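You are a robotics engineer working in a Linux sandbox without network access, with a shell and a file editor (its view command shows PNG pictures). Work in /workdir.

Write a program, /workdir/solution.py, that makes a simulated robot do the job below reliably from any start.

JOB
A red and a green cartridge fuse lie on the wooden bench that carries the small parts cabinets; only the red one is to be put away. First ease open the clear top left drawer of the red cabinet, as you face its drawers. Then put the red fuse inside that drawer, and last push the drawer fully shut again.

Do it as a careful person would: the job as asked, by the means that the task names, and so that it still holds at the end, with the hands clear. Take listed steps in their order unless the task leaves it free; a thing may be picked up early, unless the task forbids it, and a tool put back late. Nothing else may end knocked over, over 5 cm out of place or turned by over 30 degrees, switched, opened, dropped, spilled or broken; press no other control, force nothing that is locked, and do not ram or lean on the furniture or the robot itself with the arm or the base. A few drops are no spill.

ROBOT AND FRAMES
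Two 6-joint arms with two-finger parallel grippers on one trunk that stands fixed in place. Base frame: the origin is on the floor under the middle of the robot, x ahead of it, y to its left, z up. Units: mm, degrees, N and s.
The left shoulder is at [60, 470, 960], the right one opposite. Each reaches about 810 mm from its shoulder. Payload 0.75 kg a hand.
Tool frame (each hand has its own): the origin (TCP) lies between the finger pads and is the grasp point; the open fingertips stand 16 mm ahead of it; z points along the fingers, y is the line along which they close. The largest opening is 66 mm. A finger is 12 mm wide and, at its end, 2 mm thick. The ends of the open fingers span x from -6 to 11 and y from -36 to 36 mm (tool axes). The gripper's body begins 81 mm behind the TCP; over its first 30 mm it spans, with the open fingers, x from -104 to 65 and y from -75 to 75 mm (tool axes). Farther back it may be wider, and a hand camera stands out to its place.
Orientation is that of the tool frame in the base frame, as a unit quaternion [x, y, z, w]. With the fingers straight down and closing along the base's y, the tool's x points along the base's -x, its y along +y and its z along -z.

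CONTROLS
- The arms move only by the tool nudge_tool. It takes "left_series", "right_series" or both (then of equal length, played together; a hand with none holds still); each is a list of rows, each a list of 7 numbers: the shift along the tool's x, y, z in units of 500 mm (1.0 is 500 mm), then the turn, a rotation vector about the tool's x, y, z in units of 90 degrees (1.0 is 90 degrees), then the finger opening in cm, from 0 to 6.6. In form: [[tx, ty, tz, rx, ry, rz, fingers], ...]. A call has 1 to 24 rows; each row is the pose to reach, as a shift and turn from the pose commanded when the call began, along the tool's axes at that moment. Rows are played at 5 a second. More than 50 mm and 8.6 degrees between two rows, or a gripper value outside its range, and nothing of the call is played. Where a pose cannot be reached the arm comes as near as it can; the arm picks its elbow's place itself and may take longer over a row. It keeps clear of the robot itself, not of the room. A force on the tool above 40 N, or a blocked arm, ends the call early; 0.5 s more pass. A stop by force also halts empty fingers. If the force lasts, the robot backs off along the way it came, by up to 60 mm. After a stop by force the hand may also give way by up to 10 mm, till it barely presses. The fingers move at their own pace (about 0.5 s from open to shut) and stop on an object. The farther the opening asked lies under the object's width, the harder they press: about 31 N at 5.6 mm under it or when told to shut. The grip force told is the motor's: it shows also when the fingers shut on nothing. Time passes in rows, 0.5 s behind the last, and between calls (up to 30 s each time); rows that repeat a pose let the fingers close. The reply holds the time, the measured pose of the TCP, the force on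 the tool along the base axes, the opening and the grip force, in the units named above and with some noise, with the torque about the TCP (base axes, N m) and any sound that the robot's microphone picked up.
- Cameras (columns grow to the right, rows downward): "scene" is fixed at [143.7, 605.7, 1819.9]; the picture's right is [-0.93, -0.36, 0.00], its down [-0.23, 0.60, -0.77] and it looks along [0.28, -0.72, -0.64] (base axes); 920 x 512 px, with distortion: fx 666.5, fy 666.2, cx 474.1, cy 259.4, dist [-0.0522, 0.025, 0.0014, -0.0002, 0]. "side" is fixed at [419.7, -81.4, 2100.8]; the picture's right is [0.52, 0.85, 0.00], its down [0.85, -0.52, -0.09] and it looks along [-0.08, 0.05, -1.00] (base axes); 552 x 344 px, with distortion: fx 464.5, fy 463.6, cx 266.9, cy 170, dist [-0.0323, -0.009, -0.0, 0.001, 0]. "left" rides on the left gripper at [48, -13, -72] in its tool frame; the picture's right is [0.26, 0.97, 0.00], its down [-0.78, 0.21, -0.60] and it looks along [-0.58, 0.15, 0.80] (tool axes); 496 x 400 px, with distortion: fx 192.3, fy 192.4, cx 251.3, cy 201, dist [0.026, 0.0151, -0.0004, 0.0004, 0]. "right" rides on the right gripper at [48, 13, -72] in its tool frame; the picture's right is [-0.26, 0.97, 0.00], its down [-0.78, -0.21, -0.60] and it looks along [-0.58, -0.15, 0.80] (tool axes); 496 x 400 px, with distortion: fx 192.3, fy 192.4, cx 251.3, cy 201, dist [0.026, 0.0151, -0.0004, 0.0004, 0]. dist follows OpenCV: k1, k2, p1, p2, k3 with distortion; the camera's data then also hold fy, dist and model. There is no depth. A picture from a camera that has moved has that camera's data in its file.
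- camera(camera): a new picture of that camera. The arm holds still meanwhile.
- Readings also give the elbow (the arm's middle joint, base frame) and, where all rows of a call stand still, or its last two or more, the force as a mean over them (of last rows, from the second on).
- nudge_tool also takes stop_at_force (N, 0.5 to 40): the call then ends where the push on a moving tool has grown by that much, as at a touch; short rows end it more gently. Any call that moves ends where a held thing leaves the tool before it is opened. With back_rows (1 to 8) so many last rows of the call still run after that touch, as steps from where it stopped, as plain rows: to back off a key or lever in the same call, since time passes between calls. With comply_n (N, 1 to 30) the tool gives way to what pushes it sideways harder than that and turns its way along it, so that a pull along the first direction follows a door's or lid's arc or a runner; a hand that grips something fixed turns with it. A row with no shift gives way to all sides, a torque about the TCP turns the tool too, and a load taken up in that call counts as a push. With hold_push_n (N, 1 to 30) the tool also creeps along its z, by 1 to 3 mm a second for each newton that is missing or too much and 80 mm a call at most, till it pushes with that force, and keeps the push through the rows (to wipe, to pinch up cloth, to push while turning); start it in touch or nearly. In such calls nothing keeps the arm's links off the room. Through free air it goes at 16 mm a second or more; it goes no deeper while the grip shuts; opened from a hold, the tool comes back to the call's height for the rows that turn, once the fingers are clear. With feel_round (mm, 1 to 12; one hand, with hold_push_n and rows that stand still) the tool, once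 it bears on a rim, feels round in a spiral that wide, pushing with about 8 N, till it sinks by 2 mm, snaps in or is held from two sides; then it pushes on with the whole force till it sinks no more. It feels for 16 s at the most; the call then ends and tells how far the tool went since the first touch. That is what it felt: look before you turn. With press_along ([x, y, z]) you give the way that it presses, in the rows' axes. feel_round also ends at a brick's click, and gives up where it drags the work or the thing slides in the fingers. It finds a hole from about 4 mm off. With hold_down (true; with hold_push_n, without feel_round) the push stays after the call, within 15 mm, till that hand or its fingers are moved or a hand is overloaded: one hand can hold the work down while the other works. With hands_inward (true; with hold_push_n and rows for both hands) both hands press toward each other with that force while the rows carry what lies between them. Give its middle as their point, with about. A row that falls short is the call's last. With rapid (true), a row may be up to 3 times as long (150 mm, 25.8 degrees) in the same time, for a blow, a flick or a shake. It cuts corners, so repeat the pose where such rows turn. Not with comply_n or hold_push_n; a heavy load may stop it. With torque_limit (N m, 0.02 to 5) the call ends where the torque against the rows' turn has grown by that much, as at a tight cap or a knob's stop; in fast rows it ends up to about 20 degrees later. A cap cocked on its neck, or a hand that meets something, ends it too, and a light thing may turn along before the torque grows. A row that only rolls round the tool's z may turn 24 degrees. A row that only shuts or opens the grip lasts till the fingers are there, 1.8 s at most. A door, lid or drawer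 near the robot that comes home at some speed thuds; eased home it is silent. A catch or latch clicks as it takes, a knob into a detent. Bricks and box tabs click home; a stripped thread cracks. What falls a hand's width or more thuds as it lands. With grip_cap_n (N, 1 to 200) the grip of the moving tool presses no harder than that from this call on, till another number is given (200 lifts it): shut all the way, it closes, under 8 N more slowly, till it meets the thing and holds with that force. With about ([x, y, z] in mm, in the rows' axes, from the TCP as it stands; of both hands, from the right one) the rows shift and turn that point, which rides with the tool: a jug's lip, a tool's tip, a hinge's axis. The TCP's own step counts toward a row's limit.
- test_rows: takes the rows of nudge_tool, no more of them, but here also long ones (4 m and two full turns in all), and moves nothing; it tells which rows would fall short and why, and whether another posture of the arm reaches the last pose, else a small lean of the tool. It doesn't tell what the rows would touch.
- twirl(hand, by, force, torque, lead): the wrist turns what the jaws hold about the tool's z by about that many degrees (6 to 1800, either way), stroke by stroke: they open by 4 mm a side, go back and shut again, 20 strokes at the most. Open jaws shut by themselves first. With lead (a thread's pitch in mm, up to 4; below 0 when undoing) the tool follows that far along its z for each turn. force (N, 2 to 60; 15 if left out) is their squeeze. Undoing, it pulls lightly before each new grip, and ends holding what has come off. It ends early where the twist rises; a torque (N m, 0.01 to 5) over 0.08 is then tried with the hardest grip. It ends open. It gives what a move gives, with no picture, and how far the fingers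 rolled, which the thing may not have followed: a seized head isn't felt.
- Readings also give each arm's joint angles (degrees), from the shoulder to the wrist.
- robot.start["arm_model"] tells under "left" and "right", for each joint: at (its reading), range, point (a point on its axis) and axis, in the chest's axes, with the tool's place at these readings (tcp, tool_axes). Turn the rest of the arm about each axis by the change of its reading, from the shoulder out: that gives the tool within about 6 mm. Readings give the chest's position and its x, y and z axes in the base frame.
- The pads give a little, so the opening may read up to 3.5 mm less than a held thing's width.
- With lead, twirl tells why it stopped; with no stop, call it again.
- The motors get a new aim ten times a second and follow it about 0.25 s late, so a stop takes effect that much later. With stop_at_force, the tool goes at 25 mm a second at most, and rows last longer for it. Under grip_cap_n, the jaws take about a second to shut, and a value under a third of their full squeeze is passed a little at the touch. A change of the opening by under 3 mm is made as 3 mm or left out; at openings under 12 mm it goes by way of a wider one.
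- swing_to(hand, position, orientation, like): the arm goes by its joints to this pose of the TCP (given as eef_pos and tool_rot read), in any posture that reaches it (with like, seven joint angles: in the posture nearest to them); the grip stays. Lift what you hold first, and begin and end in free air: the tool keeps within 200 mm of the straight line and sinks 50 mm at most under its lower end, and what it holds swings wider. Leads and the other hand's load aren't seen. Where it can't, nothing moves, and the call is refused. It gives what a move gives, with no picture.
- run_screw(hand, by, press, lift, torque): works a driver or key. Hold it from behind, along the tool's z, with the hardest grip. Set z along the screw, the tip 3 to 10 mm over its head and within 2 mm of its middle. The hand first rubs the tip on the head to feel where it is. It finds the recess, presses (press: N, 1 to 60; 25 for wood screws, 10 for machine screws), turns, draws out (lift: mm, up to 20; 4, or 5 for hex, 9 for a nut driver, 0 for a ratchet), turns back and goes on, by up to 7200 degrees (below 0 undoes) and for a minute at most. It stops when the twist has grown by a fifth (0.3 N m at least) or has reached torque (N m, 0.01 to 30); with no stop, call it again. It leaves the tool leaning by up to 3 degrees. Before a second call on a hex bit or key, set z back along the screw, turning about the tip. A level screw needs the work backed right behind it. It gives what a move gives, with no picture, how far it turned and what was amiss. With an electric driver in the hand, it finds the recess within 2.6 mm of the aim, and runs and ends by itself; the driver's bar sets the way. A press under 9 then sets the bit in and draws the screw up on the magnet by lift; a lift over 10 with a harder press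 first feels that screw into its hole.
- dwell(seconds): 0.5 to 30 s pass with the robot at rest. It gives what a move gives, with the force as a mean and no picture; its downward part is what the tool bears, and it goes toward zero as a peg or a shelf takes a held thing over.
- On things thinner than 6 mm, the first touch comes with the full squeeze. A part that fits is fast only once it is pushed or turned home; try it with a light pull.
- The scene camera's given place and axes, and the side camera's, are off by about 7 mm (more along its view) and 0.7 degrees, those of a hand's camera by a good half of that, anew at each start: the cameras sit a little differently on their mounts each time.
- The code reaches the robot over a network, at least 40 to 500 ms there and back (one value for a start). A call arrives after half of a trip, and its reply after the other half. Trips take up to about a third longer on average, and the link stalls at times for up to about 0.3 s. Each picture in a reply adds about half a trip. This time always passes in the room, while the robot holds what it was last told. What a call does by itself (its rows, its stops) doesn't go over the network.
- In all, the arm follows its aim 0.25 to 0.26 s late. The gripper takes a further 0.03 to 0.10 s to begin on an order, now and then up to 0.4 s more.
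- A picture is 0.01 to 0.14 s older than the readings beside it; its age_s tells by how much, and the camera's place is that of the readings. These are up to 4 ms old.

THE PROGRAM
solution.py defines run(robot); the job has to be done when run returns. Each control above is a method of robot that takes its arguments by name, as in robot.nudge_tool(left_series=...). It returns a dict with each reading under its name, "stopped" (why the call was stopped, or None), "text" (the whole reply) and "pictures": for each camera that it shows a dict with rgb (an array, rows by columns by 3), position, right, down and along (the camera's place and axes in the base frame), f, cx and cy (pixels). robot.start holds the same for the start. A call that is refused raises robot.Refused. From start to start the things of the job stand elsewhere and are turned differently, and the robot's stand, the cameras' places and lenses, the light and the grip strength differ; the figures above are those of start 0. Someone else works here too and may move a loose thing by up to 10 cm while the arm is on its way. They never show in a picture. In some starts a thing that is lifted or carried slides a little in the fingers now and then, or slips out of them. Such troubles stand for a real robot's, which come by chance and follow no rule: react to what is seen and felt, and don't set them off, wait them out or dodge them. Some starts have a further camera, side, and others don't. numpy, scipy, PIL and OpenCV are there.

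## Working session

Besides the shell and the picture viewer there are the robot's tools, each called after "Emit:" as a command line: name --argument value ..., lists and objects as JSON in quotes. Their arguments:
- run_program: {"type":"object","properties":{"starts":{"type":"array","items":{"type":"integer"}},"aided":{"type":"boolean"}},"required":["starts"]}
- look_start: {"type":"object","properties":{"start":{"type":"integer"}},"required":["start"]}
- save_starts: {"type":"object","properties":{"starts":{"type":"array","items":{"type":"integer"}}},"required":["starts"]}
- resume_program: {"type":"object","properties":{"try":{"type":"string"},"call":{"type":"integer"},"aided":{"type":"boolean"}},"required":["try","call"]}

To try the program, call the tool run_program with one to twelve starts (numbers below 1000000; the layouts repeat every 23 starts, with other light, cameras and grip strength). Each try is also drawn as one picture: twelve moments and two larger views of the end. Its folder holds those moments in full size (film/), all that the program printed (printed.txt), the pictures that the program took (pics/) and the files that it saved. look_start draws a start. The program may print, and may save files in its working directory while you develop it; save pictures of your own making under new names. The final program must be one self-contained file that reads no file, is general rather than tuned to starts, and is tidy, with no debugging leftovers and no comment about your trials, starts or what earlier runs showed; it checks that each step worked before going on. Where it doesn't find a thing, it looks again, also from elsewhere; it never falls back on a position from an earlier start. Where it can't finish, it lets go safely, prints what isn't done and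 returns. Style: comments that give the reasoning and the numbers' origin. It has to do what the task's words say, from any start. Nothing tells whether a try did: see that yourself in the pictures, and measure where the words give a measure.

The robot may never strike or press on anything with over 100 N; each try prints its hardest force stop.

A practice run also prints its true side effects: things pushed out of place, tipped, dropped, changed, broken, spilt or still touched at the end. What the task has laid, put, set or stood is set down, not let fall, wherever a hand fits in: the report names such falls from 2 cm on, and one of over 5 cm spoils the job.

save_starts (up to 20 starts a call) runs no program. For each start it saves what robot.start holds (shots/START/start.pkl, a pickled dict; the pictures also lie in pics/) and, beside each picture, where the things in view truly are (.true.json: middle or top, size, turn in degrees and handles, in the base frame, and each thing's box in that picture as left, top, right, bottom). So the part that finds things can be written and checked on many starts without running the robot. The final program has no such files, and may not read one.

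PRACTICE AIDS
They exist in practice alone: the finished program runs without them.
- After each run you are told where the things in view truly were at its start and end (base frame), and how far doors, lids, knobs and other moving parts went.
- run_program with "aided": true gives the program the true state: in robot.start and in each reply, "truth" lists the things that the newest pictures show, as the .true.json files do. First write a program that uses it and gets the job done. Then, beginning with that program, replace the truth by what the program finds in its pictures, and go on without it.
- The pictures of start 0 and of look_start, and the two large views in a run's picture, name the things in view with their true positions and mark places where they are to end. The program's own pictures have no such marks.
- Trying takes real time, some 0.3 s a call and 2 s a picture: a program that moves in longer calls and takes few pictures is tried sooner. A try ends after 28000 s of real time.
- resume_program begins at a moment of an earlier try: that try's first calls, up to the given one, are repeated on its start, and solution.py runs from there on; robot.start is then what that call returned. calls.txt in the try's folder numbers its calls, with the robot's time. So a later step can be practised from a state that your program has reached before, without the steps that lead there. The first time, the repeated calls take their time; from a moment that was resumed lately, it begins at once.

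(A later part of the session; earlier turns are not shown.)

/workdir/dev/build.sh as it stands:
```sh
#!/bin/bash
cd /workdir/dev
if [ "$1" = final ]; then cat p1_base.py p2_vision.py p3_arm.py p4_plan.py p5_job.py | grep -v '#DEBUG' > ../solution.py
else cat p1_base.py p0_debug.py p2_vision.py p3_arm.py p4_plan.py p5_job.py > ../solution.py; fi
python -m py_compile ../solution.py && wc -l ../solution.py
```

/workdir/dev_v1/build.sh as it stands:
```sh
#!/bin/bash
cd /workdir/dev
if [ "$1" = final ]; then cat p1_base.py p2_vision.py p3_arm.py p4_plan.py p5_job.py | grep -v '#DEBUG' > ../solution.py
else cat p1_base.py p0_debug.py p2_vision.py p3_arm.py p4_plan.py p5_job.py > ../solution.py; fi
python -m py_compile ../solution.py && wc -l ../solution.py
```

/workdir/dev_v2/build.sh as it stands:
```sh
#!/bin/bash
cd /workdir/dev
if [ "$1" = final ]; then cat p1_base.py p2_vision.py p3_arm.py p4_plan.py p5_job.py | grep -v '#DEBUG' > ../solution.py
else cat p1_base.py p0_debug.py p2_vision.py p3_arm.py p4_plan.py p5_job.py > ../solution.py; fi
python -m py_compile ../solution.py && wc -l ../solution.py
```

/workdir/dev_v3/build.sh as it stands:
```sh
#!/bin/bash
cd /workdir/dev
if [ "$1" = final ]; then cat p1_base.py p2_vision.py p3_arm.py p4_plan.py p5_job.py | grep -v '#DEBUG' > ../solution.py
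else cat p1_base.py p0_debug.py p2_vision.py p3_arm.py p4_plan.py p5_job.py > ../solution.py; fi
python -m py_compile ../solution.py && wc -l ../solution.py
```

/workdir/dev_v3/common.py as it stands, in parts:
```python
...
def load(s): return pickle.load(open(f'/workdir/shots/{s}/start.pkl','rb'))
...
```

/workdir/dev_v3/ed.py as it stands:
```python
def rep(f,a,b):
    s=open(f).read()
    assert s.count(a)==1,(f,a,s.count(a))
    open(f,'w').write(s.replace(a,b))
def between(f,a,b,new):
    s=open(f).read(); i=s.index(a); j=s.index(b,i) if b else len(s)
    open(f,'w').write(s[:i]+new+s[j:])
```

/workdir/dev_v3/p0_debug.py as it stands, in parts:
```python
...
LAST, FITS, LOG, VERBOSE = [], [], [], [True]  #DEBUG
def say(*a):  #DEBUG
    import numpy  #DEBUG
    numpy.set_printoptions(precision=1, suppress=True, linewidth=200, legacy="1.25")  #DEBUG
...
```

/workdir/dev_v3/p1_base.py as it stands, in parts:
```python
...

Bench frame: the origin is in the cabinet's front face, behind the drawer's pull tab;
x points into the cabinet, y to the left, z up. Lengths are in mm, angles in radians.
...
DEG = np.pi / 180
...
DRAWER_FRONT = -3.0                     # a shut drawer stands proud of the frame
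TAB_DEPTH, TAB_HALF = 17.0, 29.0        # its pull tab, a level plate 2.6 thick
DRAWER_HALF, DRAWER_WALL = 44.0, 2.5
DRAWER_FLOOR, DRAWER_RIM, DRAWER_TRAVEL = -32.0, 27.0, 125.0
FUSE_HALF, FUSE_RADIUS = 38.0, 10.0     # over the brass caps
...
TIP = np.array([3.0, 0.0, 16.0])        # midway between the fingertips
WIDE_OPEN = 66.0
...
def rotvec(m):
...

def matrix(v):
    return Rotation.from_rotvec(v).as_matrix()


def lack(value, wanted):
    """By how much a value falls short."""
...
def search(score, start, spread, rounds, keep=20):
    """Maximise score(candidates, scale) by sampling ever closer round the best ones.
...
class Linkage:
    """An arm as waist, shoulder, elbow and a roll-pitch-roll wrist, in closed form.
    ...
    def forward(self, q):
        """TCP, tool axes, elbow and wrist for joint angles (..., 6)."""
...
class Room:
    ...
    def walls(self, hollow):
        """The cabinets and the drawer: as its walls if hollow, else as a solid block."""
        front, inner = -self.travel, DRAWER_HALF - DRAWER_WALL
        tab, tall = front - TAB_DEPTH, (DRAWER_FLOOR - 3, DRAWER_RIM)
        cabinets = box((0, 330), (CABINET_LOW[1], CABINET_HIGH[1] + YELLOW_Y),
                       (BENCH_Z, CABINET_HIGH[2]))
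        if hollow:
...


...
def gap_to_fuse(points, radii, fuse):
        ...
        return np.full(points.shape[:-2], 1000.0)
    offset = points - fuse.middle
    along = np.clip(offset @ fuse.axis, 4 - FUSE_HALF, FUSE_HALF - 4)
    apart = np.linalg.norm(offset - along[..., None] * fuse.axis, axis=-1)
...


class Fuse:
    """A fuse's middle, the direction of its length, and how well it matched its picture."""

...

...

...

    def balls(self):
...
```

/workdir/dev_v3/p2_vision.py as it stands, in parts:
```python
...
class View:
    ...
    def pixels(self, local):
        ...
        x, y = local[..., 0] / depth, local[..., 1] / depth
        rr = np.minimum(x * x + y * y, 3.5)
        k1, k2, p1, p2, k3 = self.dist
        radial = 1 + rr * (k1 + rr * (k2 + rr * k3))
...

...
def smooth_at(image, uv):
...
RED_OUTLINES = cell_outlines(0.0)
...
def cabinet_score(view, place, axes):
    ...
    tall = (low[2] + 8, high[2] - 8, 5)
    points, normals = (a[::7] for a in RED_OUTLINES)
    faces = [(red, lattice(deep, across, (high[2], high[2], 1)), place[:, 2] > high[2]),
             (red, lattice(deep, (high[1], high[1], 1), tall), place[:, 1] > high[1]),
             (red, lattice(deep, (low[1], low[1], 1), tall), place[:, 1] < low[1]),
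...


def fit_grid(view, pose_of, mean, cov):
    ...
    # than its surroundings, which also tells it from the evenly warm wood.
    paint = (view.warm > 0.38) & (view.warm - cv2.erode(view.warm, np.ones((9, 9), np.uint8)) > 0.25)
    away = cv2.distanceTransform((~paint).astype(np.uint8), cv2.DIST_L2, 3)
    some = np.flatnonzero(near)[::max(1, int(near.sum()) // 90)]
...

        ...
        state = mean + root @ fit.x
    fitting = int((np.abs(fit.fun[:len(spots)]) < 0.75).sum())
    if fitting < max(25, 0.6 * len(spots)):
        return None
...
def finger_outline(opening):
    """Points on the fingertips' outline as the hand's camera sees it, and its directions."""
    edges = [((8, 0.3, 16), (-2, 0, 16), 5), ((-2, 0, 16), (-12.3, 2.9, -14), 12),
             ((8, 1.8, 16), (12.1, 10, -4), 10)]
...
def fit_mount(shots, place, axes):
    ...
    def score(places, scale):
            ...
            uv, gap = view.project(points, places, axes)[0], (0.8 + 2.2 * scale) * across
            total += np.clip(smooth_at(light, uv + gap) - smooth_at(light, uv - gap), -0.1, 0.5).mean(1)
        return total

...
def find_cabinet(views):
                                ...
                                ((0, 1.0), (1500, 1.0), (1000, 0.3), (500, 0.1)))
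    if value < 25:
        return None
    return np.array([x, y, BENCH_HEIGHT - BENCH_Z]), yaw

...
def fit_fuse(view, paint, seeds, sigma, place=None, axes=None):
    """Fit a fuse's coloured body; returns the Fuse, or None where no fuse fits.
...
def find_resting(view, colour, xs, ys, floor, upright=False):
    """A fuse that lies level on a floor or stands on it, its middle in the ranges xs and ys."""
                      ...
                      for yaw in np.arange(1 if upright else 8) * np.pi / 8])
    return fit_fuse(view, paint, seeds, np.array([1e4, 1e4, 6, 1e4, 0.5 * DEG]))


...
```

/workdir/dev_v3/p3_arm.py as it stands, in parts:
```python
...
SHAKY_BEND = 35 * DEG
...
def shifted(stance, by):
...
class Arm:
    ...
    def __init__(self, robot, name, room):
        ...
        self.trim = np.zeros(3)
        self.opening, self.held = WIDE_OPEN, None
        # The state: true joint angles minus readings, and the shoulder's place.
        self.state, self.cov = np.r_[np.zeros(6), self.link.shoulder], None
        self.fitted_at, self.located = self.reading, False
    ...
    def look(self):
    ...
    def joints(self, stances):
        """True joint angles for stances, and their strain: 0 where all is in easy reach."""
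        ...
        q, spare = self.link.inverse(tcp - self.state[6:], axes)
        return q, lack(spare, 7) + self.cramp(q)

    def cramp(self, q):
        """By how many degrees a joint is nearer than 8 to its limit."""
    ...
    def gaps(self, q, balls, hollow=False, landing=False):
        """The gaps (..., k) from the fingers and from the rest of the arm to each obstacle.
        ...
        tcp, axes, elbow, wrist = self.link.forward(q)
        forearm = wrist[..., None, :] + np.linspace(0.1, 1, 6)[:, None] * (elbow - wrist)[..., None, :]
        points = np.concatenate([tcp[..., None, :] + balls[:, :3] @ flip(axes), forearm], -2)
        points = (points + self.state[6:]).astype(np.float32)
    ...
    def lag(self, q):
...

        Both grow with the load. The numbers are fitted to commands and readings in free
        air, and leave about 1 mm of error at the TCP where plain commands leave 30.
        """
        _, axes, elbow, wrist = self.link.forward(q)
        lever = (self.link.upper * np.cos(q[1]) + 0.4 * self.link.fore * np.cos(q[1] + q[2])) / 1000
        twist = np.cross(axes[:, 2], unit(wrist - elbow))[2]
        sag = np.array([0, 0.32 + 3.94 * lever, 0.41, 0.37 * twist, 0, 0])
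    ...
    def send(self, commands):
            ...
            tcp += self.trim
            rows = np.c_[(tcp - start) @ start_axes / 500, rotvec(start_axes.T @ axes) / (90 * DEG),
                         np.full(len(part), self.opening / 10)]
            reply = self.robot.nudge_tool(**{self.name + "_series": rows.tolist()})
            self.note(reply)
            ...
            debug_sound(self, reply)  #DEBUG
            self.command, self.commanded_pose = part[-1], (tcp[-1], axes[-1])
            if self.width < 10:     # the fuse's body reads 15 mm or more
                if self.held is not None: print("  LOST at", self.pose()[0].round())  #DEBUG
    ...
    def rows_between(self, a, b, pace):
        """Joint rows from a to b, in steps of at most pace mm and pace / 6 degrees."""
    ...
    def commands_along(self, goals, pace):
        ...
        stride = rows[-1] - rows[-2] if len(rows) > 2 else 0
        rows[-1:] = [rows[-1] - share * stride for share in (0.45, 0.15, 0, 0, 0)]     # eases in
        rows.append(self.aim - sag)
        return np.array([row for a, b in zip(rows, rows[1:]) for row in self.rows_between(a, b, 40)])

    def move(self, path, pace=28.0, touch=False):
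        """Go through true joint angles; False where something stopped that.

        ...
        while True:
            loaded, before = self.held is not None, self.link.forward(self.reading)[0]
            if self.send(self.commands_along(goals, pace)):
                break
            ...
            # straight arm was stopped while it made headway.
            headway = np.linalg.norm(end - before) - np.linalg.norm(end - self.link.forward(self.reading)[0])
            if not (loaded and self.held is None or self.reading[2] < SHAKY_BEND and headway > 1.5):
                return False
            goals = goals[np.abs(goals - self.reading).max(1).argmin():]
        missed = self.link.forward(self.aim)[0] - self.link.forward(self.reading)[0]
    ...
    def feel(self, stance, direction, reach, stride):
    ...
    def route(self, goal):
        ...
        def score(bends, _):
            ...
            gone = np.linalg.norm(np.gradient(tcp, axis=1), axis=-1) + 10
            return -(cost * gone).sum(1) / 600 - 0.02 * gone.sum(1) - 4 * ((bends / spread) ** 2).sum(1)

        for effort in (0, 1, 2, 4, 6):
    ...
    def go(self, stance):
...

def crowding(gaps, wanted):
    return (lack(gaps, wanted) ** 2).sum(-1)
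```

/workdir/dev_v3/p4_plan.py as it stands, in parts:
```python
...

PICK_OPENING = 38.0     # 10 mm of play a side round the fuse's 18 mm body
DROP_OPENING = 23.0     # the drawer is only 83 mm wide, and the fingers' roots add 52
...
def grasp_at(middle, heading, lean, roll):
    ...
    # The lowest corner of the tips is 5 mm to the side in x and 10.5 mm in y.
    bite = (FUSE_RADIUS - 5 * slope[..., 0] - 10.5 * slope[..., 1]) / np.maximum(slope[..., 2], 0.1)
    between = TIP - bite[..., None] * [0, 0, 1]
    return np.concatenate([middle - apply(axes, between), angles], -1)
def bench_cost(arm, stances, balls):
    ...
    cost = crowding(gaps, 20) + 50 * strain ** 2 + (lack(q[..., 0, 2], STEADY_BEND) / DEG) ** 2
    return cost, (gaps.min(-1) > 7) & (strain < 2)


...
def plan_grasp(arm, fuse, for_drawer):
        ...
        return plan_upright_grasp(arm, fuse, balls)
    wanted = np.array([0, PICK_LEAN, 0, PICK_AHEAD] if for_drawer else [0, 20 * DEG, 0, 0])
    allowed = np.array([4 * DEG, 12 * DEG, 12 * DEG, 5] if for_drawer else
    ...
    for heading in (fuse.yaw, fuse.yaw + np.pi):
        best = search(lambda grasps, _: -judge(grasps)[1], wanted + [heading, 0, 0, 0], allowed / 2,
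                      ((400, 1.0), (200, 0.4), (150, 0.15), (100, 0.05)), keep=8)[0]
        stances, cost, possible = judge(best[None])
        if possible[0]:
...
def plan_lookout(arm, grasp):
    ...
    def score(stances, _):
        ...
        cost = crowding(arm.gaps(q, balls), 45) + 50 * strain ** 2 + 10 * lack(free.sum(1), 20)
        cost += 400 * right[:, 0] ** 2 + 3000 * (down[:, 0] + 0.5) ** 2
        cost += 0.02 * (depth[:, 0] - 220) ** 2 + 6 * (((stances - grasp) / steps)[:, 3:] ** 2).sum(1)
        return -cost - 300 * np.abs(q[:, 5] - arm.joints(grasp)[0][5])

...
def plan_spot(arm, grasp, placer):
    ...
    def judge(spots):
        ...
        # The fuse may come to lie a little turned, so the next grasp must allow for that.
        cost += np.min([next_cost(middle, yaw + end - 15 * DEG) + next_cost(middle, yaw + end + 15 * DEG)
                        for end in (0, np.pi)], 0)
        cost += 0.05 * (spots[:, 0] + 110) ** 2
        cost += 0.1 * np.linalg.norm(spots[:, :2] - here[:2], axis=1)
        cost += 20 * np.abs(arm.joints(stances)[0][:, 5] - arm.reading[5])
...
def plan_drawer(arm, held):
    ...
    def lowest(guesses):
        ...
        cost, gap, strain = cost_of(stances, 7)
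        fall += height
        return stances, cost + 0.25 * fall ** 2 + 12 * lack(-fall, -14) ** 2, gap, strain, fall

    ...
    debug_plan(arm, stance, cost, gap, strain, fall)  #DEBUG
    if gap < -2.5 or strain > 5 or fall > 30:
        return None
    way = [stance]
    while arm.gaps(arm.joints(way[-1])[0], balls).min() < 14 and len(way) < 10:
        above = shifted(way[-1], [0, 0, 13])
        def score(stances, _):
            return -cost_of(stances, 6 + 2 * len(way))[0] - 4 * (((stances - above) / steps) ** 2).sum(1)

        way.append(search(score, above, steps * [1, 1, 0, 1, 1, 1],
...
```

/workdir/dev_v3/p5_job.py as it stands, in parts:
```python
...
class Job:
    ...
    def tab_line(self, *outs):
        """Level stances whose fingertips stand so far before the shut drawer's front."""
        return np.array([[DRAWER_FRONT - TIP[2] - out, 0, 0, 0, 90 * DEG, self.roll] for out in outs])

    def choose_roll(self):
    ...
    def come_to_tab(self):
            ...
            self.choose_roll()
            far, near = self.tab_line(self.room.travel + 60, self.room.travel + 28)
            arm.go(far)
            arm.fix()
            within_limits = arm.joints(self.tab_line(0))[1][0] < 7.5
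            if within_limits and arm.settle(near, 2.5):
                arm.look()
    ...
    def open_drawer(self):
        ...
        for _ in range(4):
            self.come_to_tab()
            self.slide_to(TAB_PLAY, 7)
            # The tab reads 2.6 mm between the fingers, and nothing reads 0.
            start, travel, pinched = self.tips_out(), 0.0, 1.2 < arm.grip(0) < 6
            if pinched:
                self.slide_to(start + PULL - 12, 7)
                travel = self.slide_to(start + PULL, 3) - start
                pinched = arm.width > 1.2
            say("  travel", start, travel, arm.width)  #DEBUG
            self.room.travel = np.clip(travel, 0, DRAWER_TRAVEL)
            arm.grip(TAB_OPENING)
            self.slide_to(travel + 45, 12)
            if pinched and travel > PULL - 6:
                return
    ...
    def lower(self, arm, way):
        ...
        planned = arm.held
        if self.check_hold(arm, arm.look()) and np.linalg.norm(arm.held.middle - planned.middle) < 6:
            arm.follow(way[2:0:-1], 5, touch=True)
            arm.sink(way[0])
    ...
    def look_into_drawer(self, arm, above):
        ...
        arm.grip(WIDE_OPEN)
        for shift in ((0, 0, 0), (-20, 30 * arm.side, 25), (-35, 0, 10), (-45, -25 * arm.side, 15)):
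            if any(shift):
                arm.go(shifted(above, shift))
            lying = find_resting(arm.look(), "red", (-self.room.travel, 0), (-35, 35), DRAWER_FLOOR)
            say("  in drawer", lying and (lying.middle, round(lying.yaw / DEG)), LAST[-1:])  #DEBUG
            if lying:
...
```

```bash
cd /workdir/dev; cat > edit6.py <<'E'
from ed import rep
B,V,A,P,J='p1_base.py','p2_vision.py','p3_arm.py','p4_plan.py','p5_job.py'

# ---- base
rep(B,'''def matrix(v):
    return Rotation.from_rotvec(v).as_matrix()


''','')
rep('p0_debug.py','def say(*a):  #DEBUG\n','def matrix(v): return Rotation.from_rotvec(v).as_matrix()  #DEBUG\ndef say(*a):  #DEBUG\n')
rep(B,'''Bench frame: the origin''','''The steps: find the cabinet, pinch the drawer's tab and pull, pick up the fuse (and
lay it down anew where it lies badly for the drawer), set it into the drawer, see
that it lies there, and push the drawer shut.

Bench frame: the origin''')
rep(B,'''        front, inner = -self.travel, DRAWER_HALF - DRAWER_WALL
        tab, tall = front - TAB_DEPTH, (DRAWER_FLOOR - 3, DRAWER_RIM)
        cabinets''','''        front, inner = -self.travel, DRAWER_HALF - DRAWER_WALL
        tab, tall = front - TAB_DEPTH, (DRAWER_FLOOR - 3, DRAWER_RIM)
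        # One block covers both cabinets and the two that stand back to back with them.
        cabinets''')
rep(B,'''    offset = points - fuse.middle
    along = np.clip''','''    # The caps are square, so the rod that stands for the fuse is a little long and thick.
    offset = points - fuse.middle
    along = np.clip''')

# ---- vision
rep(V,'''    paint = (view.warm > 0.38) & (view.warm - cv2.erode(view.warm, np.ones((9, 9), np.uint8)) > 0.25)
''','''    coolest_near = cv2.erode(view.warm, np.ones((9, 9), np.uint8))
    paint = (view.warm > 0.38) & (view.warm - coolest_near > 0.25)
''')
rep(V,'''            total += np.clip(smooth_at(light, uv + gap) - smooth_at(light, uv - gap), -0.1, 0.5).mean(1)
''','''            contrast = smooth_at(light, uv + gap) - smooth_at(light, uv - gap)
            total += np.clip(contrast, -0.1, 0.5).mean(1)   # no one bright edge may decide
''')
rep(V,'''        rr = np.minimum(x * x + y * y, 3.5)
''','''        rr = np.minimum(x * x + y * y, 3.5)     # just beyond a hand picture's corners
''')
rep(V,'''    points, normals = (a[::7] for a in RED_OUTLINES)
    faces''','''    points, normals = (a[::7] for a in RED_OUTLINES)
    # Top, sides and bars (7 mm wide) are red where they face the camera; drawers are not.
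    faces''')
rep(V,'''    if value < 25:
        return None
''','''    if value < 25:      # fewer red spots than the cabinet's top alone has
        return None
''')
rep(V,'''    fitting = int((np.abs(fit.fun[:len(spots)]) < 0.75).sum())
''','''    # A loss of 0.75 is 1 px; 25 points are the outlines of about one and a half drawers.
    fitting = int((np.abs(fit.fun[:len(spots)]) < 0.75).sum())
''')
rep(V,'''    edges = [((8, 0.3, 16)''','''    # Each edge: its ends in the tool frame with the fingers shut, and a number of points.
    edges = [((8, 0.3, 16)''')
rep(V,'''    return fit_fuse(view, paint, seeds, np.array([1e4, 1e4, 6, 1e4, 0.5 * DEG]))
''','''    # Place and heading are free; the height is as sure as the camera's own.
    return fit_fuse(view, paint, seeds, np.array([1e4, 1e4, 6, 1e4, 0.5 * DEG]))
''')

# ---- arm
rep(A,'''        forearm = wrist[..., None, :] + np.linspace(0.1, 1, 6)[:, None] * (elbow - wrist)[..., None, :]
''','''        # The forearm, 76 mm thick at most, is six more balls.
        forearm = np.moveaxis(np.linspace(wrist, elbow, 7)[1:], 0, -2)
''') if False else None
rep(A,'''        forearm = wrist[..., None, :] + np.linspace(0.1, 1, 6)[:, None] * (elbow - wrist)[..., None, :]
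''','''        # Six more balls, of 38 mm radius, cover the forearm.
        forearm = np.stack([wrist + s * (elbow - wrist) for s in np.linspace(0.1, 1, 6)], -2)
''')
rep(A,'''        lever = (self.link.upper * np.cos(q[1]) + 0.4 * self.link.fore * np.cos(q[1] + q[2])) / 1000
''','''        lever = np.cos([q[1], q[1] + q[2]]) @ [self.link.upper, 0.4 * self.link.fore] / 1000
''')
rep(A,'''        Both grow with the load. The numbers are fitted to commands and readings in free
        air, and leave about 1 mm of error at the TCP where plain commands leave 30.
''','''        Both grow with the weight's lever (in m). The numbers, in degrees, are a fit of
        readings against commands in free air; it is good to about 1 mm at the TCP.
''')
rep(A,'''            rows = np.c_[(tcp - start) @ start_axes / 500, rotvec(start_axes.T @ axes) / (90 * DEG),
                         np.full(len(part), self.opening / 10)]
''','''            shifts, turns = (tcp - start) @ start_axes, rotvec(start_axes.T @ axes)
            rows = np.c_[shifts / 500, turns / (90 * DEG), np.full(len(part), self.opening / 10)]
''')
rep(A,'''        rows[-1:] = [rows[-1] - share * stride for share in (0.45, 0.15, 0, 0, 0)]     # eases in
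        rows.append(self.aim - sag)
        return np.array([row for a, b in zip(rows, rows[1:]) for row in self.rows_between(a, b, 40)])
''','''        # The arm follows 0.25 s late, so the last stride is eased in and then held.
        rows[-1:] = [rows[-1] - share * stride for share in (0.45, 0.15, 0, 0, 0)]
        rows.append(self.aim - sag)
        # A pace of 40 keeps every step within a row's limits of 50 mm and 8.6 degrees.
        return np.vstack([self.rows_between(a, b, 40) for a, b in zip(rows, rows[1:])])
''')
rep(A,'''            loaded, before = self.held is not None, self.link.forward(self.reading)[0]
''','''            loaded, to_go = self.held is not None, self.distance_to(end)
''')
rep(A,'''            headway = np.linalg.norm(end - before) - np.linalg.norm(end - self.link.forward(self.reading)[0])
            if not (loaded and self.held is None or self.reading[2] < SHAKY_BEND and headway > 1.5):
                return False
''','''            slipped = loaded and self.held is None
            friction = self.reading[2] < SHAKY_BEND and self.distance_to(end) < to_go - 1.5
            if not (slipped or friction):
                return False
''')
rep(A,'''    def move(self, path, pace=28.0, touch=False):
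''','''    def distance_to(self, tcp):
        return np.linalg.norm(tcp - self.link.forward(self.reading)[0])

    def move(self, path, pace=28.0, touch=False):
''')
rep(A,'''            return -(cost * gone).sum(1) / 600 - 0.02 * gone.sum(1) - 4 * ((bends / spread) ** 2).sum(1)
''','''            return -((cost / 600 + 0.02) * gone).sum(1) - 4 * ((bends / spread) ** 2).sum(1)
''')
rep(A,'''        return q, lack(spare, 7) + self.cramp(q)
''','''        # 7 mm short of full stretch, the elbow is still bent by about 17 degrees.
        return q, lack(spare, 7) + self.cramp(q)
''')
rep(A,'''        self.opening, self.held = WIDE_OPEN, None
''','''        self.opening, self.held = WIDE_OPEN, None
        self.clicked = False    # whether a click was heard while it moved
''')
rep(A,'''            self.command, self.commanded_pose = part[-1], (tcp[-1], axes[-1])
''','''            self.clicked |= "click" in reply["text"]
            self.command, self.commanded_pose = part[-1], (tcp[-1], axes[-1])
''')
rep(A,'''def crowding(gaps, wanted):
    return (lack(gaps, wanted) ** 2).sum(-1)

''','''''')
rep(B,'''class Fuse:
''','''def crowding(gaps, wanted):
    """The cost of gaps that are smaller than wanted."""
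    return (lack(gaps, wanted) ** 2).sum(-1)


class Fuse:
''')

# ---- planning
rep(P,'''PICK_OPENING = 38.0''','''# Costs are in square millimetres of missing gap (see crowding); the weights of other
# terms say how much gap a degree or a millimetre of each is worth.

PICK_OPENING = 38.0''')
rep(P,'''    bite = (FUSE_RADIUS - 5 * slope[..., 0] - 10.5 * slope[..., 1]) / np.maximum(slope[..., 2], 0.1)
''','''    bite = (FUSE_RADIUS - slope[..., :2] @ [5, 10.5]) / np.maximum(slope[..., 2], 0.1)
''')
rep(P,'''    return cost, (gaps.min(-1) > 7) & (strain < 2)
''','''    return cost, (gaps.min(-1) > 7) & (strain < 2)      # 7 mm is twice the hand's usual error
''')
rep(P,'''    wanted = np.array([0, PICK_LEAN''','''    # A grasp is: how far askew, lean, roll, and how far from the fuse's middle.
    wanted = np.array([0, PICK_LEAN''')
rep(P,'''        best = search(lambda grasps, _: -judge(grasps)[1], wanted + [heading, 0, 0, 0], allowed / 2,
                      ((400, 1.0), (200, 0.4), (150, 0.15), (100, 0.05)), keep=8)[0]
''','''        best = search(lambda grasps, _: -judge(grasps)[1], wanted + [heading, 0, 0, 0],
                      allowed / 2, ((400, 1.0), (200, 0.4), (150, 0.15), (100, 0.05)), keep=8)[0]
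''')
rep(P,'''        cost += 400 * right[:, 0] ** 2 + 3000 * (down[:, 0] + 0.5) ** 2
        cost += 0.02 * (depth[:, 0] - 220) ** 2 + 6 * (((stances - grasp) / steps)[:, 3:] ** 2).sum(1)
''','''        # The spot lies amid that part and 220 mm off, so a fuse moved by 10 cm still shows.
        cost += 400 * right[:, 0] ** 2 + 3000 * (down[:, 0] + 0.5) ** 2
        cost += 0.02 * (depth[:, 0] - 220) ** 2
        cost += 6 * (((stances - grasp) / steps)[:, 3:] ** 2).sum(1)
''')
rep(P,'''        cost += np.min([next_cost(middle, yaw + end - 15 * DEG) + next_cost(middle, yaw + end + 15 * DEG)
                        for end in (0, np.pi)], 0)
        cost += 0.05 * (spots[:, 0] + 110) ** 2
''','''        cost += np.min([sum(next_cost(middle, yaw + end + off * DEG) for off in (-15, 15))
                        for end in (0, np.pi)], 0)
        cost += 0.05 * (spots[:, 0] + 110) ** 2     # well clear of tabs and the bench's edge
''')
rep(P,'''        fall += height
        return stances''','''        fall += height      # kept under 14 mm if possible: from 20 mm on it counts as a drop
        return stances''')
rep(P,'''    if gap < -2.5 or strain > 5 or fall > 30:
        return None
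    way = [stance]
''','''    if gap < -2.5 or strain > 5 or fall > 30:   # the soft arm yields 2.5 mm to a light touch
        return None
    # The way out rises by 13 mm a level, till the hand is 14 mm clear of the whole drawer.
    way = [stance]
''')
rep(P,'''            return -cost_of(stances, 6 + 2 * len(way))[0] - 4 * (((stances - above) / steps) ** 2).sum(1)
''','''            swerve = (((stances - above) / steps) ** 2).sum(1)
            return -cost_of(stances, 6 + 2 * len(way))[0] - 4 * swerve
''')

# ---- job
rep(J,'''        return np.array([[DRAWER_FRONT - TIP[2] - out, 0, 0, 0, 90 * DEG, self.roll] for out in outs])
''','''        touching = DRAWER_FRONT - TIP[2]
        return np.array([[touching - out, 0, 0, 0, 90 * DEG, self.roll] for out in outs])
''')
rep(J,'''        if self.check_hold(arm, arm.look()) and np.linalg.norm(arm.held.middle - planned.middle) < 6:
''','''        held = self.check_hold(arm, arm.look())
        # The plan leaves the fuse's ends 7 mm of room, so it holds for a slide of up to 6.
        if held and np.linalg.norm(arm.held.middle - planned.middle) < 6:
''')
rep(J,'''        for shift in ((0, 0, 0), (-20, 30 * arm.side, 25), (-35, 0, 10), (-45, -25 * arm.side, 15)):
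            if any(shift):
                arm.go(shifted(above, shift))
            lying = find_resting(arm.look(), "red", (-self.room.travel, 0), (-35, 35), DRAWER_FLOOR)
''','''        floor = (-self.room.travel, 0), (-35, 35), DRAWER_FLOOR
        for back, outward, up in ((0, 0, 0), (20, 30, 25), (35, 0, 10), (45, -25, 15)):
            if back:
                arm.go(shifted(above, [-back, outward * arm.side, up]))
            lying = find_resting(arm.look(), "red", *floor)
''')
rep(J,'''            self.come_to_tab()
            self.slide_to(min(20, self.tips_out()), 7)
            arm.look()
            stalled = arm.feel(self.tab_line(3.5)[0], [1, 0, 0], 20, 1.2)
            arm.look()
            gap = self.tips_out()
            say("  gap", gap, stalled)  #DEBUG
            self.room.travel = max(gap, 0)
            self.slide_to(self.room.travel + 50, 10)
            if stalled and gap < 5:     # the camera tells the hand's place to 2 or 3 mm
                return
''','''            self.come_to_tab()
            arm.clicked = False
            self.slide_to(min(20, self.tips_out()), 7)
            arm.look()
            stalled = arm.feel(self.tab_line(3.5)[0], [1, 0, 0], 20, 1.2)
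            arm.look()
            # The catch clicks as it takes; without that, the camera tells the gap to 2 or 3 mm.
            self.room.travel = 0.0 if arm.clicked else max(self.tips_out(), 0)
            say("  gap", self.tips_out(), stalled, arm.clicked)  #DEBUG
            self.slide_to(self.room.travel + 50, 10)
            if stalled and self.room.travel < 5:
                return
''')
rep(J,'''            far, near = self.tab_line(self.room.travel + 60''','''            # At the near stance the tips are 14 mm short of the tab.
            far, near = self.tab_line(self.room.travel + 60''')
rep(J,'''            within_limits = arm.joints(self.tab_line(0))[1][0] < 7.5
''','''            within_limits = arm.joints(self.tab_line(0))[1][0] < 7.5    # 8 is at a limit
''')
E
python edit6.py && ./build.sh; grep -n '"text"' mock.py; python - <<'E'
exec(open('common.py').read())
import pickle
L=pickle.load(open('/workdir/runs/021_start467/log.pkl','rb'))
print([e for e in L if e['kind']=='text'])
r=pickle.load(open(glob.glob('/workdir/shots/*/start.pkl')[0],'rb'))
l=Linkage(r,'right'); print(l.upper,l.fore,l.hand)
far=l.upper+l.fore-7; print(np.degrees(np.arccos((far**2-l.upper**2-l.fore**2)/(2*l.upper*l.fore))))
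E
tail -5 p3_arm.py | cat -A | tail -5
```

```text
1653 ../solution.py
[{'kind': 'text', 'text': "t: 5.0\nleft_eef_pos: [300.0, 470.4, 1158.2]\nleft_tool_rot: [0.002, 1.0, 0.001, -0.004]\nleft_contact_force: [-0.8, 0.4, -1.8]\nleft_ft_torque: [-0.03, -0.18, 0.0]\nleft_gripper_width: 66.0\nleft_finger_force: 0.0\nleft_joint angles: [0.0, -19.3, 0.0, 90.8, -0.1, 109.0, -0.2]\nleft_elbow: [16.8, 470.0, 1263.0]\nright_eef_pos: [280.1, -200.9, 1230.9]\nright_tool_rot: [0.0, 0.985, -0.002, 0.174]\nright_contact_force: [2.8, 2.1, 4.0]\nright_ft_torque: [-0.24, 0.3, -0.03]\nright_gripper_width: 20.3\nright_finger_force: 0.1\nright_joint angles: [60.6, -1.0, 0.0, 59.3, -18.6, 110.8, 52.3]\nright_elbow: [86.9, -423.0, 1261.0]\nright joints allow a turn about the tool's z of: [120.0, -220.0]\nchest position: [0.1, -0.1, 959.9]\nchest axes: [[1.0, 0.0, 0.0], [0.0, 1.0, 0.0], [0.0, 0.0, 1.0]]", 'keys': ['stopped', 'text', 't', 'left_eef_pos', 'left_tool_rot', 'left_contact_force', 'left_ft_torque', 'left_gripper_width', 'left_finger_force', 'left_joint angles', 'left_elbow', 'right_eef_pos', 'right_tool_rot', 'right_contact_force', 'right_ft_torque', 'right_gripper_width', 'right_finger_force', 'right_joint angles', 'right_elbow', "right joints allow a turn about the tool's z of", 'chest position', 'chest axes', 'pictures']}]
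305.894916597187 300.036947724776 199.7060339599182
17.435892805981883
        if np.abs(self.reading - self.home).max() > 5 * DEG:$
            self.travel(self.home + self.state[:6])$
$
$
$
```

```bash
cd /workdir/dev; grep -n "stopped" mock.py | head; for f in p1_base.py p2_vision.py p3_arm.py p4_plan.py p5_job.py; do echo $f; tail -3 $f | cat -A | cut -c1-80; done
```

```text
p1_base.py
        return np.c_[self.middle + along * self.axis, np.full(8, FUSE_RADIUS)]$
$
$
p2_vision.py
    return fit_fuse(view, paint_of(view, "red"), seeds, sigma, lens, lens_axes)$
$
$
p3_arm.py
$
$
$
p4_plan.py
    return np.array(way), cost$
$
$
p5_job.py
        print("Stopped: %s. Not done: %s." % (why, ", ".join(job.left_to_do)))$
    job.clear_away()$
    pickle.dump(LOG, open("log.pkl", "wb"))  #DEBUG$
```

```bash
cd /workdir/dev; python - <<'E'
s=open('p3_arm.py').read().rstrip('\n')+'\n\n\n'
open('p3_arm.py','w').write(s)
from ed import rep
rep('p2_vision.py','# fewer red spots than the cabinet\'s top alone has','# the cabinet\'s top alone gives up to 36')
rep('p5_job.py',"# The plan leaves the fuse's ends 7 mm of room, so it holds for a slide of up to 6.","# The plan aims at gaps of 7 mm, so it holds while the fuse has slid by less than 6.")
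E
./build.sh; (timeout 3000 python mock.py 0 23 > m1.txt 2>&1 &) ; timeout 500 python mock.py 23 70 > m2.txt 2>&1; cat m1.txt | cut -c1-150 | awk '{print}' | head -30; grep -c . m2.txt; grep -v "eff" m2.txt | head -20
```

```text
1652 ../solution.py
0 0 O[540 -55] red[-120   32] -157 green[-106  236] r r(75) D4(23) travel=15 arms=427 local=14 x=-149 lower=4 eff 1 rows 335 2s 
1 1 O[540 -55] red[-104  219] 145 green[-94 302] r l(76)>r(38) D4(23) travel=16 arms=372 local=14 x=-143 lower=4 eff 1 rows 548 3s 
2 2 O[540 -55] red[-92  -7] -166 green[-100   92] r r(77) D5(23) travel=15 arms=369 local=14 x=-144 lower=4 eff 1 rows 342 2s 
3 3 O[490  -5] red[-141  178] 104 green[-99 375] r l(73)>r(42) D9(20) travel=19 arms=284 local=14 x=-198 lower=3 eff 1 rows 559 3s 
4 4 O[490  -5] red[-150  -55] 25 green[-99 155] r r(95) D7(21) travel=16 arms=467 local=14 x=-163 lower=4 eff 1 rows 329 1s 
5 5 O[ 540 -255] red[-78 332] 77 green[-96 456] r r(47) D2(72) travel=17 arms=490 local=11 x=-128 lower=4 eff 1 rows 453 2s 
6 6 O[540 -55] red[-54 -27] 158 green[-99 135] r r(55) D4(23) travel=15 arms=422 local=13 x=-148 lower=4 eff 1 rows 349 1s 
7 7 O[540  -5] red[-146  133] 64 green[-39 283] r r(44) D14(16) travel=21 arms=305 local=14 x=-151 lower=1 eff 1 rows 362 1s 
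8 8 O[490  -5] red[-146  356] 29 green[-103  405] r l(112)>r(45) D10(21) travel=16 arms=365 local=8 x=-167 lower=3 eff 1 rows 583 3s 
9 9 O[540  -5] red[-125   -1] -22 green[-105  151] r r(39) D14(16) travel=18 arms=390 local=14 x=-150 lower=1 eff 1 rows 281 1s 
10 10 O[490  -5] red[-117   30] 70 green[-107  207] r r(76) D8(20) travel=17 arms=438 local=14 x=-143 lower=4 eff 1 rows 452 2s 
11 11 O[490 -55] red[-166  224] -54 green[-90 398] r l(70)>r(64) D2(31) travel=16 arms=401 local=14 x=-228 lower=4 eff 1 rows 554 3s 
12 12 O[490  -5] red[-76  41] 11 green[-97 177] r r(52) D8(21) travel=17 arms=306 local=14 x=-152 lower=4 eff 1 rows 344 2s 
13 13 O[490  -5] red[-88 167] 170 green[-95 407] r l(89)>r(41) D8(20) travel=17 arms=361 local=14 x=-174 lower=3 eff 1 rows 560 3s 
14 14 O[540  45] red[-59 -57] -73 green[-100  114] l r(32)>l(79) D5(22) travel=16 arms=371 local=14 x=-203 lower=4 eff 1 rows 528 3s 
15 15 O[540 -55] red[-144   27] 72 green[-104  235] r r(83) D4(23) travel=15 arms=484 local=14 x=-149 lower=4 eff 1 rows 449 2s 
16 16 O[ 540 -105] red[-100   29] 41 green[-49 270] r r(88) D2(37) travel=19 arms=387 local=14 x=-146 lower=4 eff 1 rows 361 2s 
17 17 O[590 -55] red[-126  -55] -14 green[-94 194] r r(71) D13(17) travel=19 arms=445 local=14 x=-148 lower=3 eff 1 rows 337 1s 
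18 18 O[540 -55] red[-136   83] 154 green[-89 179] r r(25) D4(23) travel=14 arms=402 local=14 x=-151 lower=4 eff 1 rows 339 1s 
19 19 O[590 -55] red[-172  247] 93 green[-99 414] r l(58)>r(42) D13(18) travel=20 arms=365 local=14 x=-207 lower=3 eff 1 rows 547 3s 
20 20 O[490  -5] red[-106  -22] -1 green[-101  130] r r(69) D9(20) travel=17 arms=374 local=14 x=-151 lower=3 eff 1 rows 344 2s 
21 21 O[540 -55] red[-136 -105] -130 green[-95 109] r r(107) D4(24) travel=25 arms=490 local=14 x=-145 lower=4 eff 1 rows 455 1s 
22 22 O[540 -55] red[-44 105] 56 green[-112  243] r r(50)>r(77) D4(23) travel=18 arms=341 local=11 x=-242 lower=4 eff 1 rows 402 2s 
47
```

```bash
cd /workdir/dev; grep -i "trouble\|fail\|not \|!" m2.txt | cut -c1-200; awk '{for(i=1;i<=NF;i++) if($i ~ /^travel=|^local=|^lower=/){split($i,a,"="); if(!(a[1] in m)||a[2]<m[a[1]]) m[a[1]]=a[2]}} END{for(k in m) print k,m[k]}' m2.txt; ./build.sh final; awk 'length>100' ../solution.py; grep -n "print\|say(\|debug\|pickle\|open(" ../solution.py; python - <<'E'
import re
s=open('/workdir/solution.py').read()
print(len(re.findall(r'\n\n\n\n',s)), [m.start() for m in re.finditer(r'\n\n\n +\S',s)])
for i,l in enumerate(s.splitlines()):
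    if re.search(r'trial|earlier|start [0-9]|runs? show|tried|test',l): print(i+1,l)
E
grep -n -B3 -A3 "def upright" ../solution.py
```

```text
travel 8
lower 0
local 8
1560 ../solution.py
1226:                print("The %s arm is not parked: %s." % (arm.name, why))
1406:                print("The fuse was let go in the drawer, but could not be seen there.")
1559:        print("Stopped: %s. Not done: %s." % (why, ", ".join(job.left_to_do)))
0 []
40 # z, least x, greatest x, and its thickness outward from half the opening.
104         tried = np.r_[best, best[RNG.integers(len(best), size=count)] + steps]
106                                  np.array_split(tried, 1 + len(tried) // 1000)])
107         best = tried[np.argsort(-values)[:keep]]
253-        self.middle, self.axis, self.match = np.asarray(middle, float), unit(axis), match
254-
255-    @property
256:    def upright(self):
257-        return abs(self.axis[2]) > 0.7
258-
259-    @property
```

Emit:
run_program --starts '[1024,1025,1026,1027,1028,1029,1030,1031,1032,1033,1034]'

```text
start 1024: the program ran to its end; ended at 166 s after 68 calls; force stops 0; side effects: cartridge fuse on the floor; picture: runs/022_start1024/film.png
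truly, at the start (base frame, mm): top left connector cabinet drawer middle [563.0, -5.0, 1108.0], slid to 0.0 (shut 0.0, open 125.0); cartridge fuse middle [414.0, 36.0, 870.0], turned 11.0 degrees; top left terminal cabinet drawer middle [563.0, 445.0, 1108.0], slid to 0.0 (shut 0.0, open 125.0); second left terminal cabinet drawer middle [563.0, 445.0, 1035.0], slid to 0.0 (shut 0.0, open 125.0); top second terminal cabinet drawer middle [563.0, 348.0, 1108.0], slid to 0.0 (shut 0.0, open 125.0); wire nut middle [545.0, 366.0, 1030.0], turned 5.0 degrees; second second terminal cabinet drawer middle [563.0, 348.0, 1035.0], slid to 0.0 (shut 0.0, open 125.0); top right connector cabinet drawer middle [563.0, -296.0, 1108.0], slid to 0.0 (shut 0.0, open 125.0); wire nut middle [562.0, 331.0, 1030.0], turned -2.0 degrees; third left terminal cabinet drawer middle [563.0, 445.0, 962.0], slid to 0.0 (shut 0.0, open 125.0); second right connector cabinet drawer middle [563.0, -296.0, 1035.0], slid to 0.0 (shut 0.0, open 125.0); top third terminal cabinet drawer middle [563.0, 251.0, 1108.0], slid to 0.0 (shut 0.0, open 125.0); third second terminal cabinet drawer middle [563.0, 348.0, 962.0], slid to 0.0 (shut 0.0, open 125.0); second third terminal cabinet drawer middle [563.0, 251.0, 1035.0], slid to 0.0 (shut 0.0, open 125.0); third right connector cabinet drawer middle [563.0, -296.0, 962.0], slid to 0.0 (shut 0.0, open 125.0); bottom left terminal cabinet drawer middle [563.0, 445.0, 889.0], slid to 0.0 (shut 0.0, open 125.0)
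truly, at the end (base frame, mm): top left connector cabinet drawer middle [442.0, -5.0, 1108.0], slid to 120.6 (shut 0.0, open 125.0); top left connector cabinet drawer inside top [444.0, -5.0, 1091.0], turned -90.0 degrees; top left terminal cabinet drawer middle [563.0, 445.0, 1108.0], slid to 0.0 (shut 0.0, open 125.0); second left terminal cabinet drawer middle [563.0, 445.0, 1035.0], slid to 0.0 (shut 0.0, open 125.0); top second terminal cabinet drawer middle [563.0, 348.0, 1108.0], slid to 0.0 (shut 0.0, open 125.0); second second terminal cabinet drawer middle [563.0, 348.0, 1035.0], slid to 0.0 (shut 0.0, open 125.0); top right connector cabinet drawer middle [563.0, -296.0, 1108.0], slid to 0.0 (shut 0.0, open 125.0); third left terminal cabinet drawer middle [563.0, 445.0, 962.0], slid to 0.0 (shut 0.0, open 125.0); second right connector cabinet drawer middle [563.0, -296.0, 1035.0], slid to 0.0 (shut 0.0, open 125.0); top third terminal cabinet drawer middle [563.0, 251.0, 1108.0], slid to 0.0 (shut 0.0, open 125.0); third second terminal cabinet drawer middle [563.0, 348.0, 962.0], slid to 0.0 (shut 0.0, open 125.0); second third terminal cabinet drawer middle [563.0, 251.0, 1035.0], slid to 0.0 (shut 0.0, open 125.0); third right connector cabinet drawer middle [563.0, -296.0, 962.0], slid to 0.0 (shut 0.0, open 125.0); wire nut middle [552.0, 462.0, 884.0], turned -5.0 degrees; bottom left terminal cabinet drawer middle [563.0, 445.0, 889.0], slid to 0.0 (shut 0.0, open 125.0); top third connector cabinet drawer middle [563.0, -199.0, 1108.0], slid to 0.0 (shut 0.0, open 125.0)
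truly, parts that move: top left connector cabinet drawer slides from 0 (shut) to 125 (open) mm: 0 at the start, 0 to 120.6 on the way, 120.6 at the end; top left terminal cabinet drawer slides from 0 (shut) to 125 (open) mm: 0 at the start, 0 to 0 on the way, 0 at the end; second left terminal cabinet drawer slides from 0 (shut) to 125 (open) mm: 0 at the start, 0 to 0 on the way, 0 at the end; top second terminal cabinet drawer slides from 0 (shut) to 125 (open) mm: 0 at the start, 0 to 0 on the way, 0 at the end; second second terminal cabinet drawer slides from 0 (shut) to 125 (open) mm: 0 at the start, 0 to 0 on the way, 0 at the end; top right connector cabinet drawer slides from 0 (shut) to 125 (open) mm: 0 at the start, 0 to 0 on the way, 0 at the end; third left terminal cabinet drawer slides from 0 (shut) to 125 (open) mm: 0 at the start, 0 to 0 on the way, 0 at the end; second right connector cabinet drawer slides from 0 (shut) to 125 (open) mm: 0 at the start, 0 to 0 on the way, 0 at the end
Stopped: the red fuse was not seen where a hand can take it. Not done: put the red fuse into it, shut it.

start 1025: the program ran to its end; ended at 333 s after 116 calls; force stops 0; side effects: none; picture: runs/022_start1025/film.png
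truly, at the start (base frame, mm): top left connector cabinet drawer middle [563.0, -5.0, 1108.0], slid to 0.0 (shut 0.0, open 125.0); cartridge fuse middle [402.0, 162.0, 870.0], turned 170.0 degrees; top left terminal cabinet drawer middle [563.0, 445.0, 1108.0], slid to 0.0 (shut 0.0, open 125.0); second left terminal cabinet drawer middle [563.0, 445.0, 1035.0], slid to 0.0 (shut 0.0, open 125.0); top second terminal cabinet drawer middle [563.0, 348.0, 1108.0], slid to 0.0 (shut 0.0, open 125.0); wire nut middle [545.0, 366.0, 1030.0], turned 5.0 degrees; cartridge fuse middle [390.0, 404.0, 870.0], turned -180.0 degrees; second second terminal cabinet drawer middle [563.0, 348.0, 1035.0], slid to 0.0 (shut 0.0, open 125.0); top right connector cabinet drawer middle [563.0, -296.0, 1108.0], slid to 0.0 (shut 0.0, open 125.0); wire nut middle [562.0, 331.0, 1030.0], turned -2.0 degrees; third left terminal cabinet drawer middle [563.0, 445.0, 962.0], slid to 0.0 (shut 0.0, open 125.0); second right connector cabinet drawer middle [563.0, -296.0, 1035.0], slid to 0.0 (shut 0.0, open 125.0); top third terminal cabinet drawer middle [563.0, 251.0, 1108.0], slid to 0.0 (shut 0.0, open 125.0); third second terminal cabinet drawer middle [563.0, 348.0, 962.0], slid to 0.0 (shut 0.0, open 125.0); second third terminal cabinet drawer middle [563.0, 251.0, 1035.0], slid to 0.0 (shut 0.0, open 125.0); wire nut middle [551.0, 234.0, 1030.0], turned -1.0 degrees
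truly, at the end (base frame, mm): top left connector cabinet drawer middle [563.0, -5.0, 1108.0], slid to -0.0 (shut 0.0, open 125.0); cartridge fuse middle [560.0, 4.0, 1101.0], turned 178.0 degrees; top left terminal cabinet drawer middle [563.0, 445.0, 1108.0], slid to 0.0 (shut 0.0, open 125.0); second left terminal cabinet drawer middle [563.0, 445.0, 1035.0], slid to 0.0 (shut 0.0, open 125.0); top second terminal cabinet drawer middle [563.0, 348.0, 1108.0], slid to 0.0 (shut 0.0, open 125.0); cartridge fuse middle [390.0, 404.0, 870.0], turned -180.0 degrees; second second terminal cabinet drawer middle [563.0, 348.0, 1035.0], slid to 0.0 (shut 0.0, open 125.0); top right connector cabinet drawer middle [563.0, -296.0, 1108.0], slid to 0.0 (shut 0.0, open 125.0); third left terminal cabinet drawer middle [563.0, 445.0, 962.0], slid to 0.0 (shut 0.0, open 125.0); second right connector cabinet drawer middle [563.0, -296.0, 1035.0], slid to 0.0 (shut 0.0, open 125.0); top third terminal cabinet drawer middle [563.0, 251.0, 1108.0], slid to 0.0 (shut 0.0, open 125.0); third second terminal cabinet drawer middle [563.0, 348.0, 962.0], slid to 0.0 (shut 0.0, open 125.0); second third terminal cabinet drawer middle [563.0, 251.0, 1035.0], slid to 0.0 (shut 0.0, open 125.0); third right connector cabinet drawer middle [563.0, -296.0, 962.0], slid to 0.0 (shut 0.0, open 125.0); bottom left terminal cabinet drawer middle [563.0, 445.0, 889.0], slid to 0.0 (shut 0.0, open 125.0); top third connector cabinet drawer middle [563.0, -199.0, 1108.0], slid to 0.0 (shut 0.0, open 125.0)
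truly, parts that move: top left connector cabinet drawer slides from 0 (shut) to 125 (open) mm: 0 at the start, 0 to 121.2 on the way, -0 at the end; top left terminal cabinet drawer slides from 0 (shut) to 125 (open) mm: 0 at the start, 0 to 0 on the way, 0 at the end; second left terminal cabinet drawer slides from 0 (shut) to 125 (open) mm: 0 at the start, 0 to 0 on the way, 0 at the end; top second terminal cabinet drawer slides from 0 (shut) to 125 (open) mm: 0 at the start, 0 to 0 on the way, 0 at the end; second second terminal cabinet drawer slides from 0 (shut) to 125 (open) mm: 0 at the start, 0 to 0 on the way, 0 at the end; top right connector cabinet drawer slides from 0 (shut) to 125 (open) mm: 0 at the start, 0 to 0 on the way, 0 at the end; third left terminal cabinet drawer slides from 0 (shut) to 125 (open) mm: 0 at the start, 0 to 0 on the way, 0 at the end; second right connector cabinet drawer slides from 0 (shut) to 125 (open) mm: 0 at the start, 0 to 0 on the way, 0 at the end

start 1026: the program ran to its end; ended at 265 s after 100 calls; force stops 0; side effects: none; picture: runs/022_start1026/film.png
truly, at the start (base frame, mm): top left connector cabinet drawer middle [613.0, 45.0, 1108.0], slid to 0.0 (shut 0.0, open 125.0); cartridge fuse middle [481.0, -12.0, 870.0], turned -73.0 degrees; top left terminal cabinet drawer middle [613.0, 495.0, 1108.0], slid to 0.0 (shut 0.0, open 125.0); top second terminal cabinet drawer middle [613.0, 399.0, 1108.0], slid to 0.0 (shut 0.0, open 125.0); wire nut middle [595.0, 416.0, 1030.0], turned 5.0 degrees; second left terminal cabinet drawer middle [613.0, 495.0, 1035.0], slid to 0.0 (shut 0.0, open 125.0); second second terminal cabinet drawer middle [613.0, 399.0, 1035.0], slid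 to 0.0 (shut 0.0, open 125.0); wire nut middle [612.0, 381.0, 1030.0], turned -2.0 degrees; top third terminal cabinet drawer middle [613.0, 301.0, 1108.0], slid to 0.0 (shut 0.0, open 125.0); third left terminal cabinet drawer middle [613.0, 495.0, 962.0], slid to 0.0 (shut 0.0, open 125.0); wire nut middle [601.0, 381.0, 957.0], turned 1.0 degrees; third second terminal cabinet drawer middle [613.0, 399.0, 962.0], slid to 0.0 (shut 0.0, open 125.0); second third terminal cabinet drawer middle [613.0, 301.0, 1035.0], slid to 0.0 (shut 0.0, open 125.0); top right connector cabinet drawer middle [613.0, -245.0, 1108.0], slid to 0.0 (shut 0.0, open 125.0); second right connector cabinet drawer middle [613.0, -245.0, 1035.0], slid to 0.0 (shut 0.0, open 125.0); third third terminal cabinet drawer middle [613.0, 301.0, 962.0], slid to 0.0 (shut 0.0, open 125.0)
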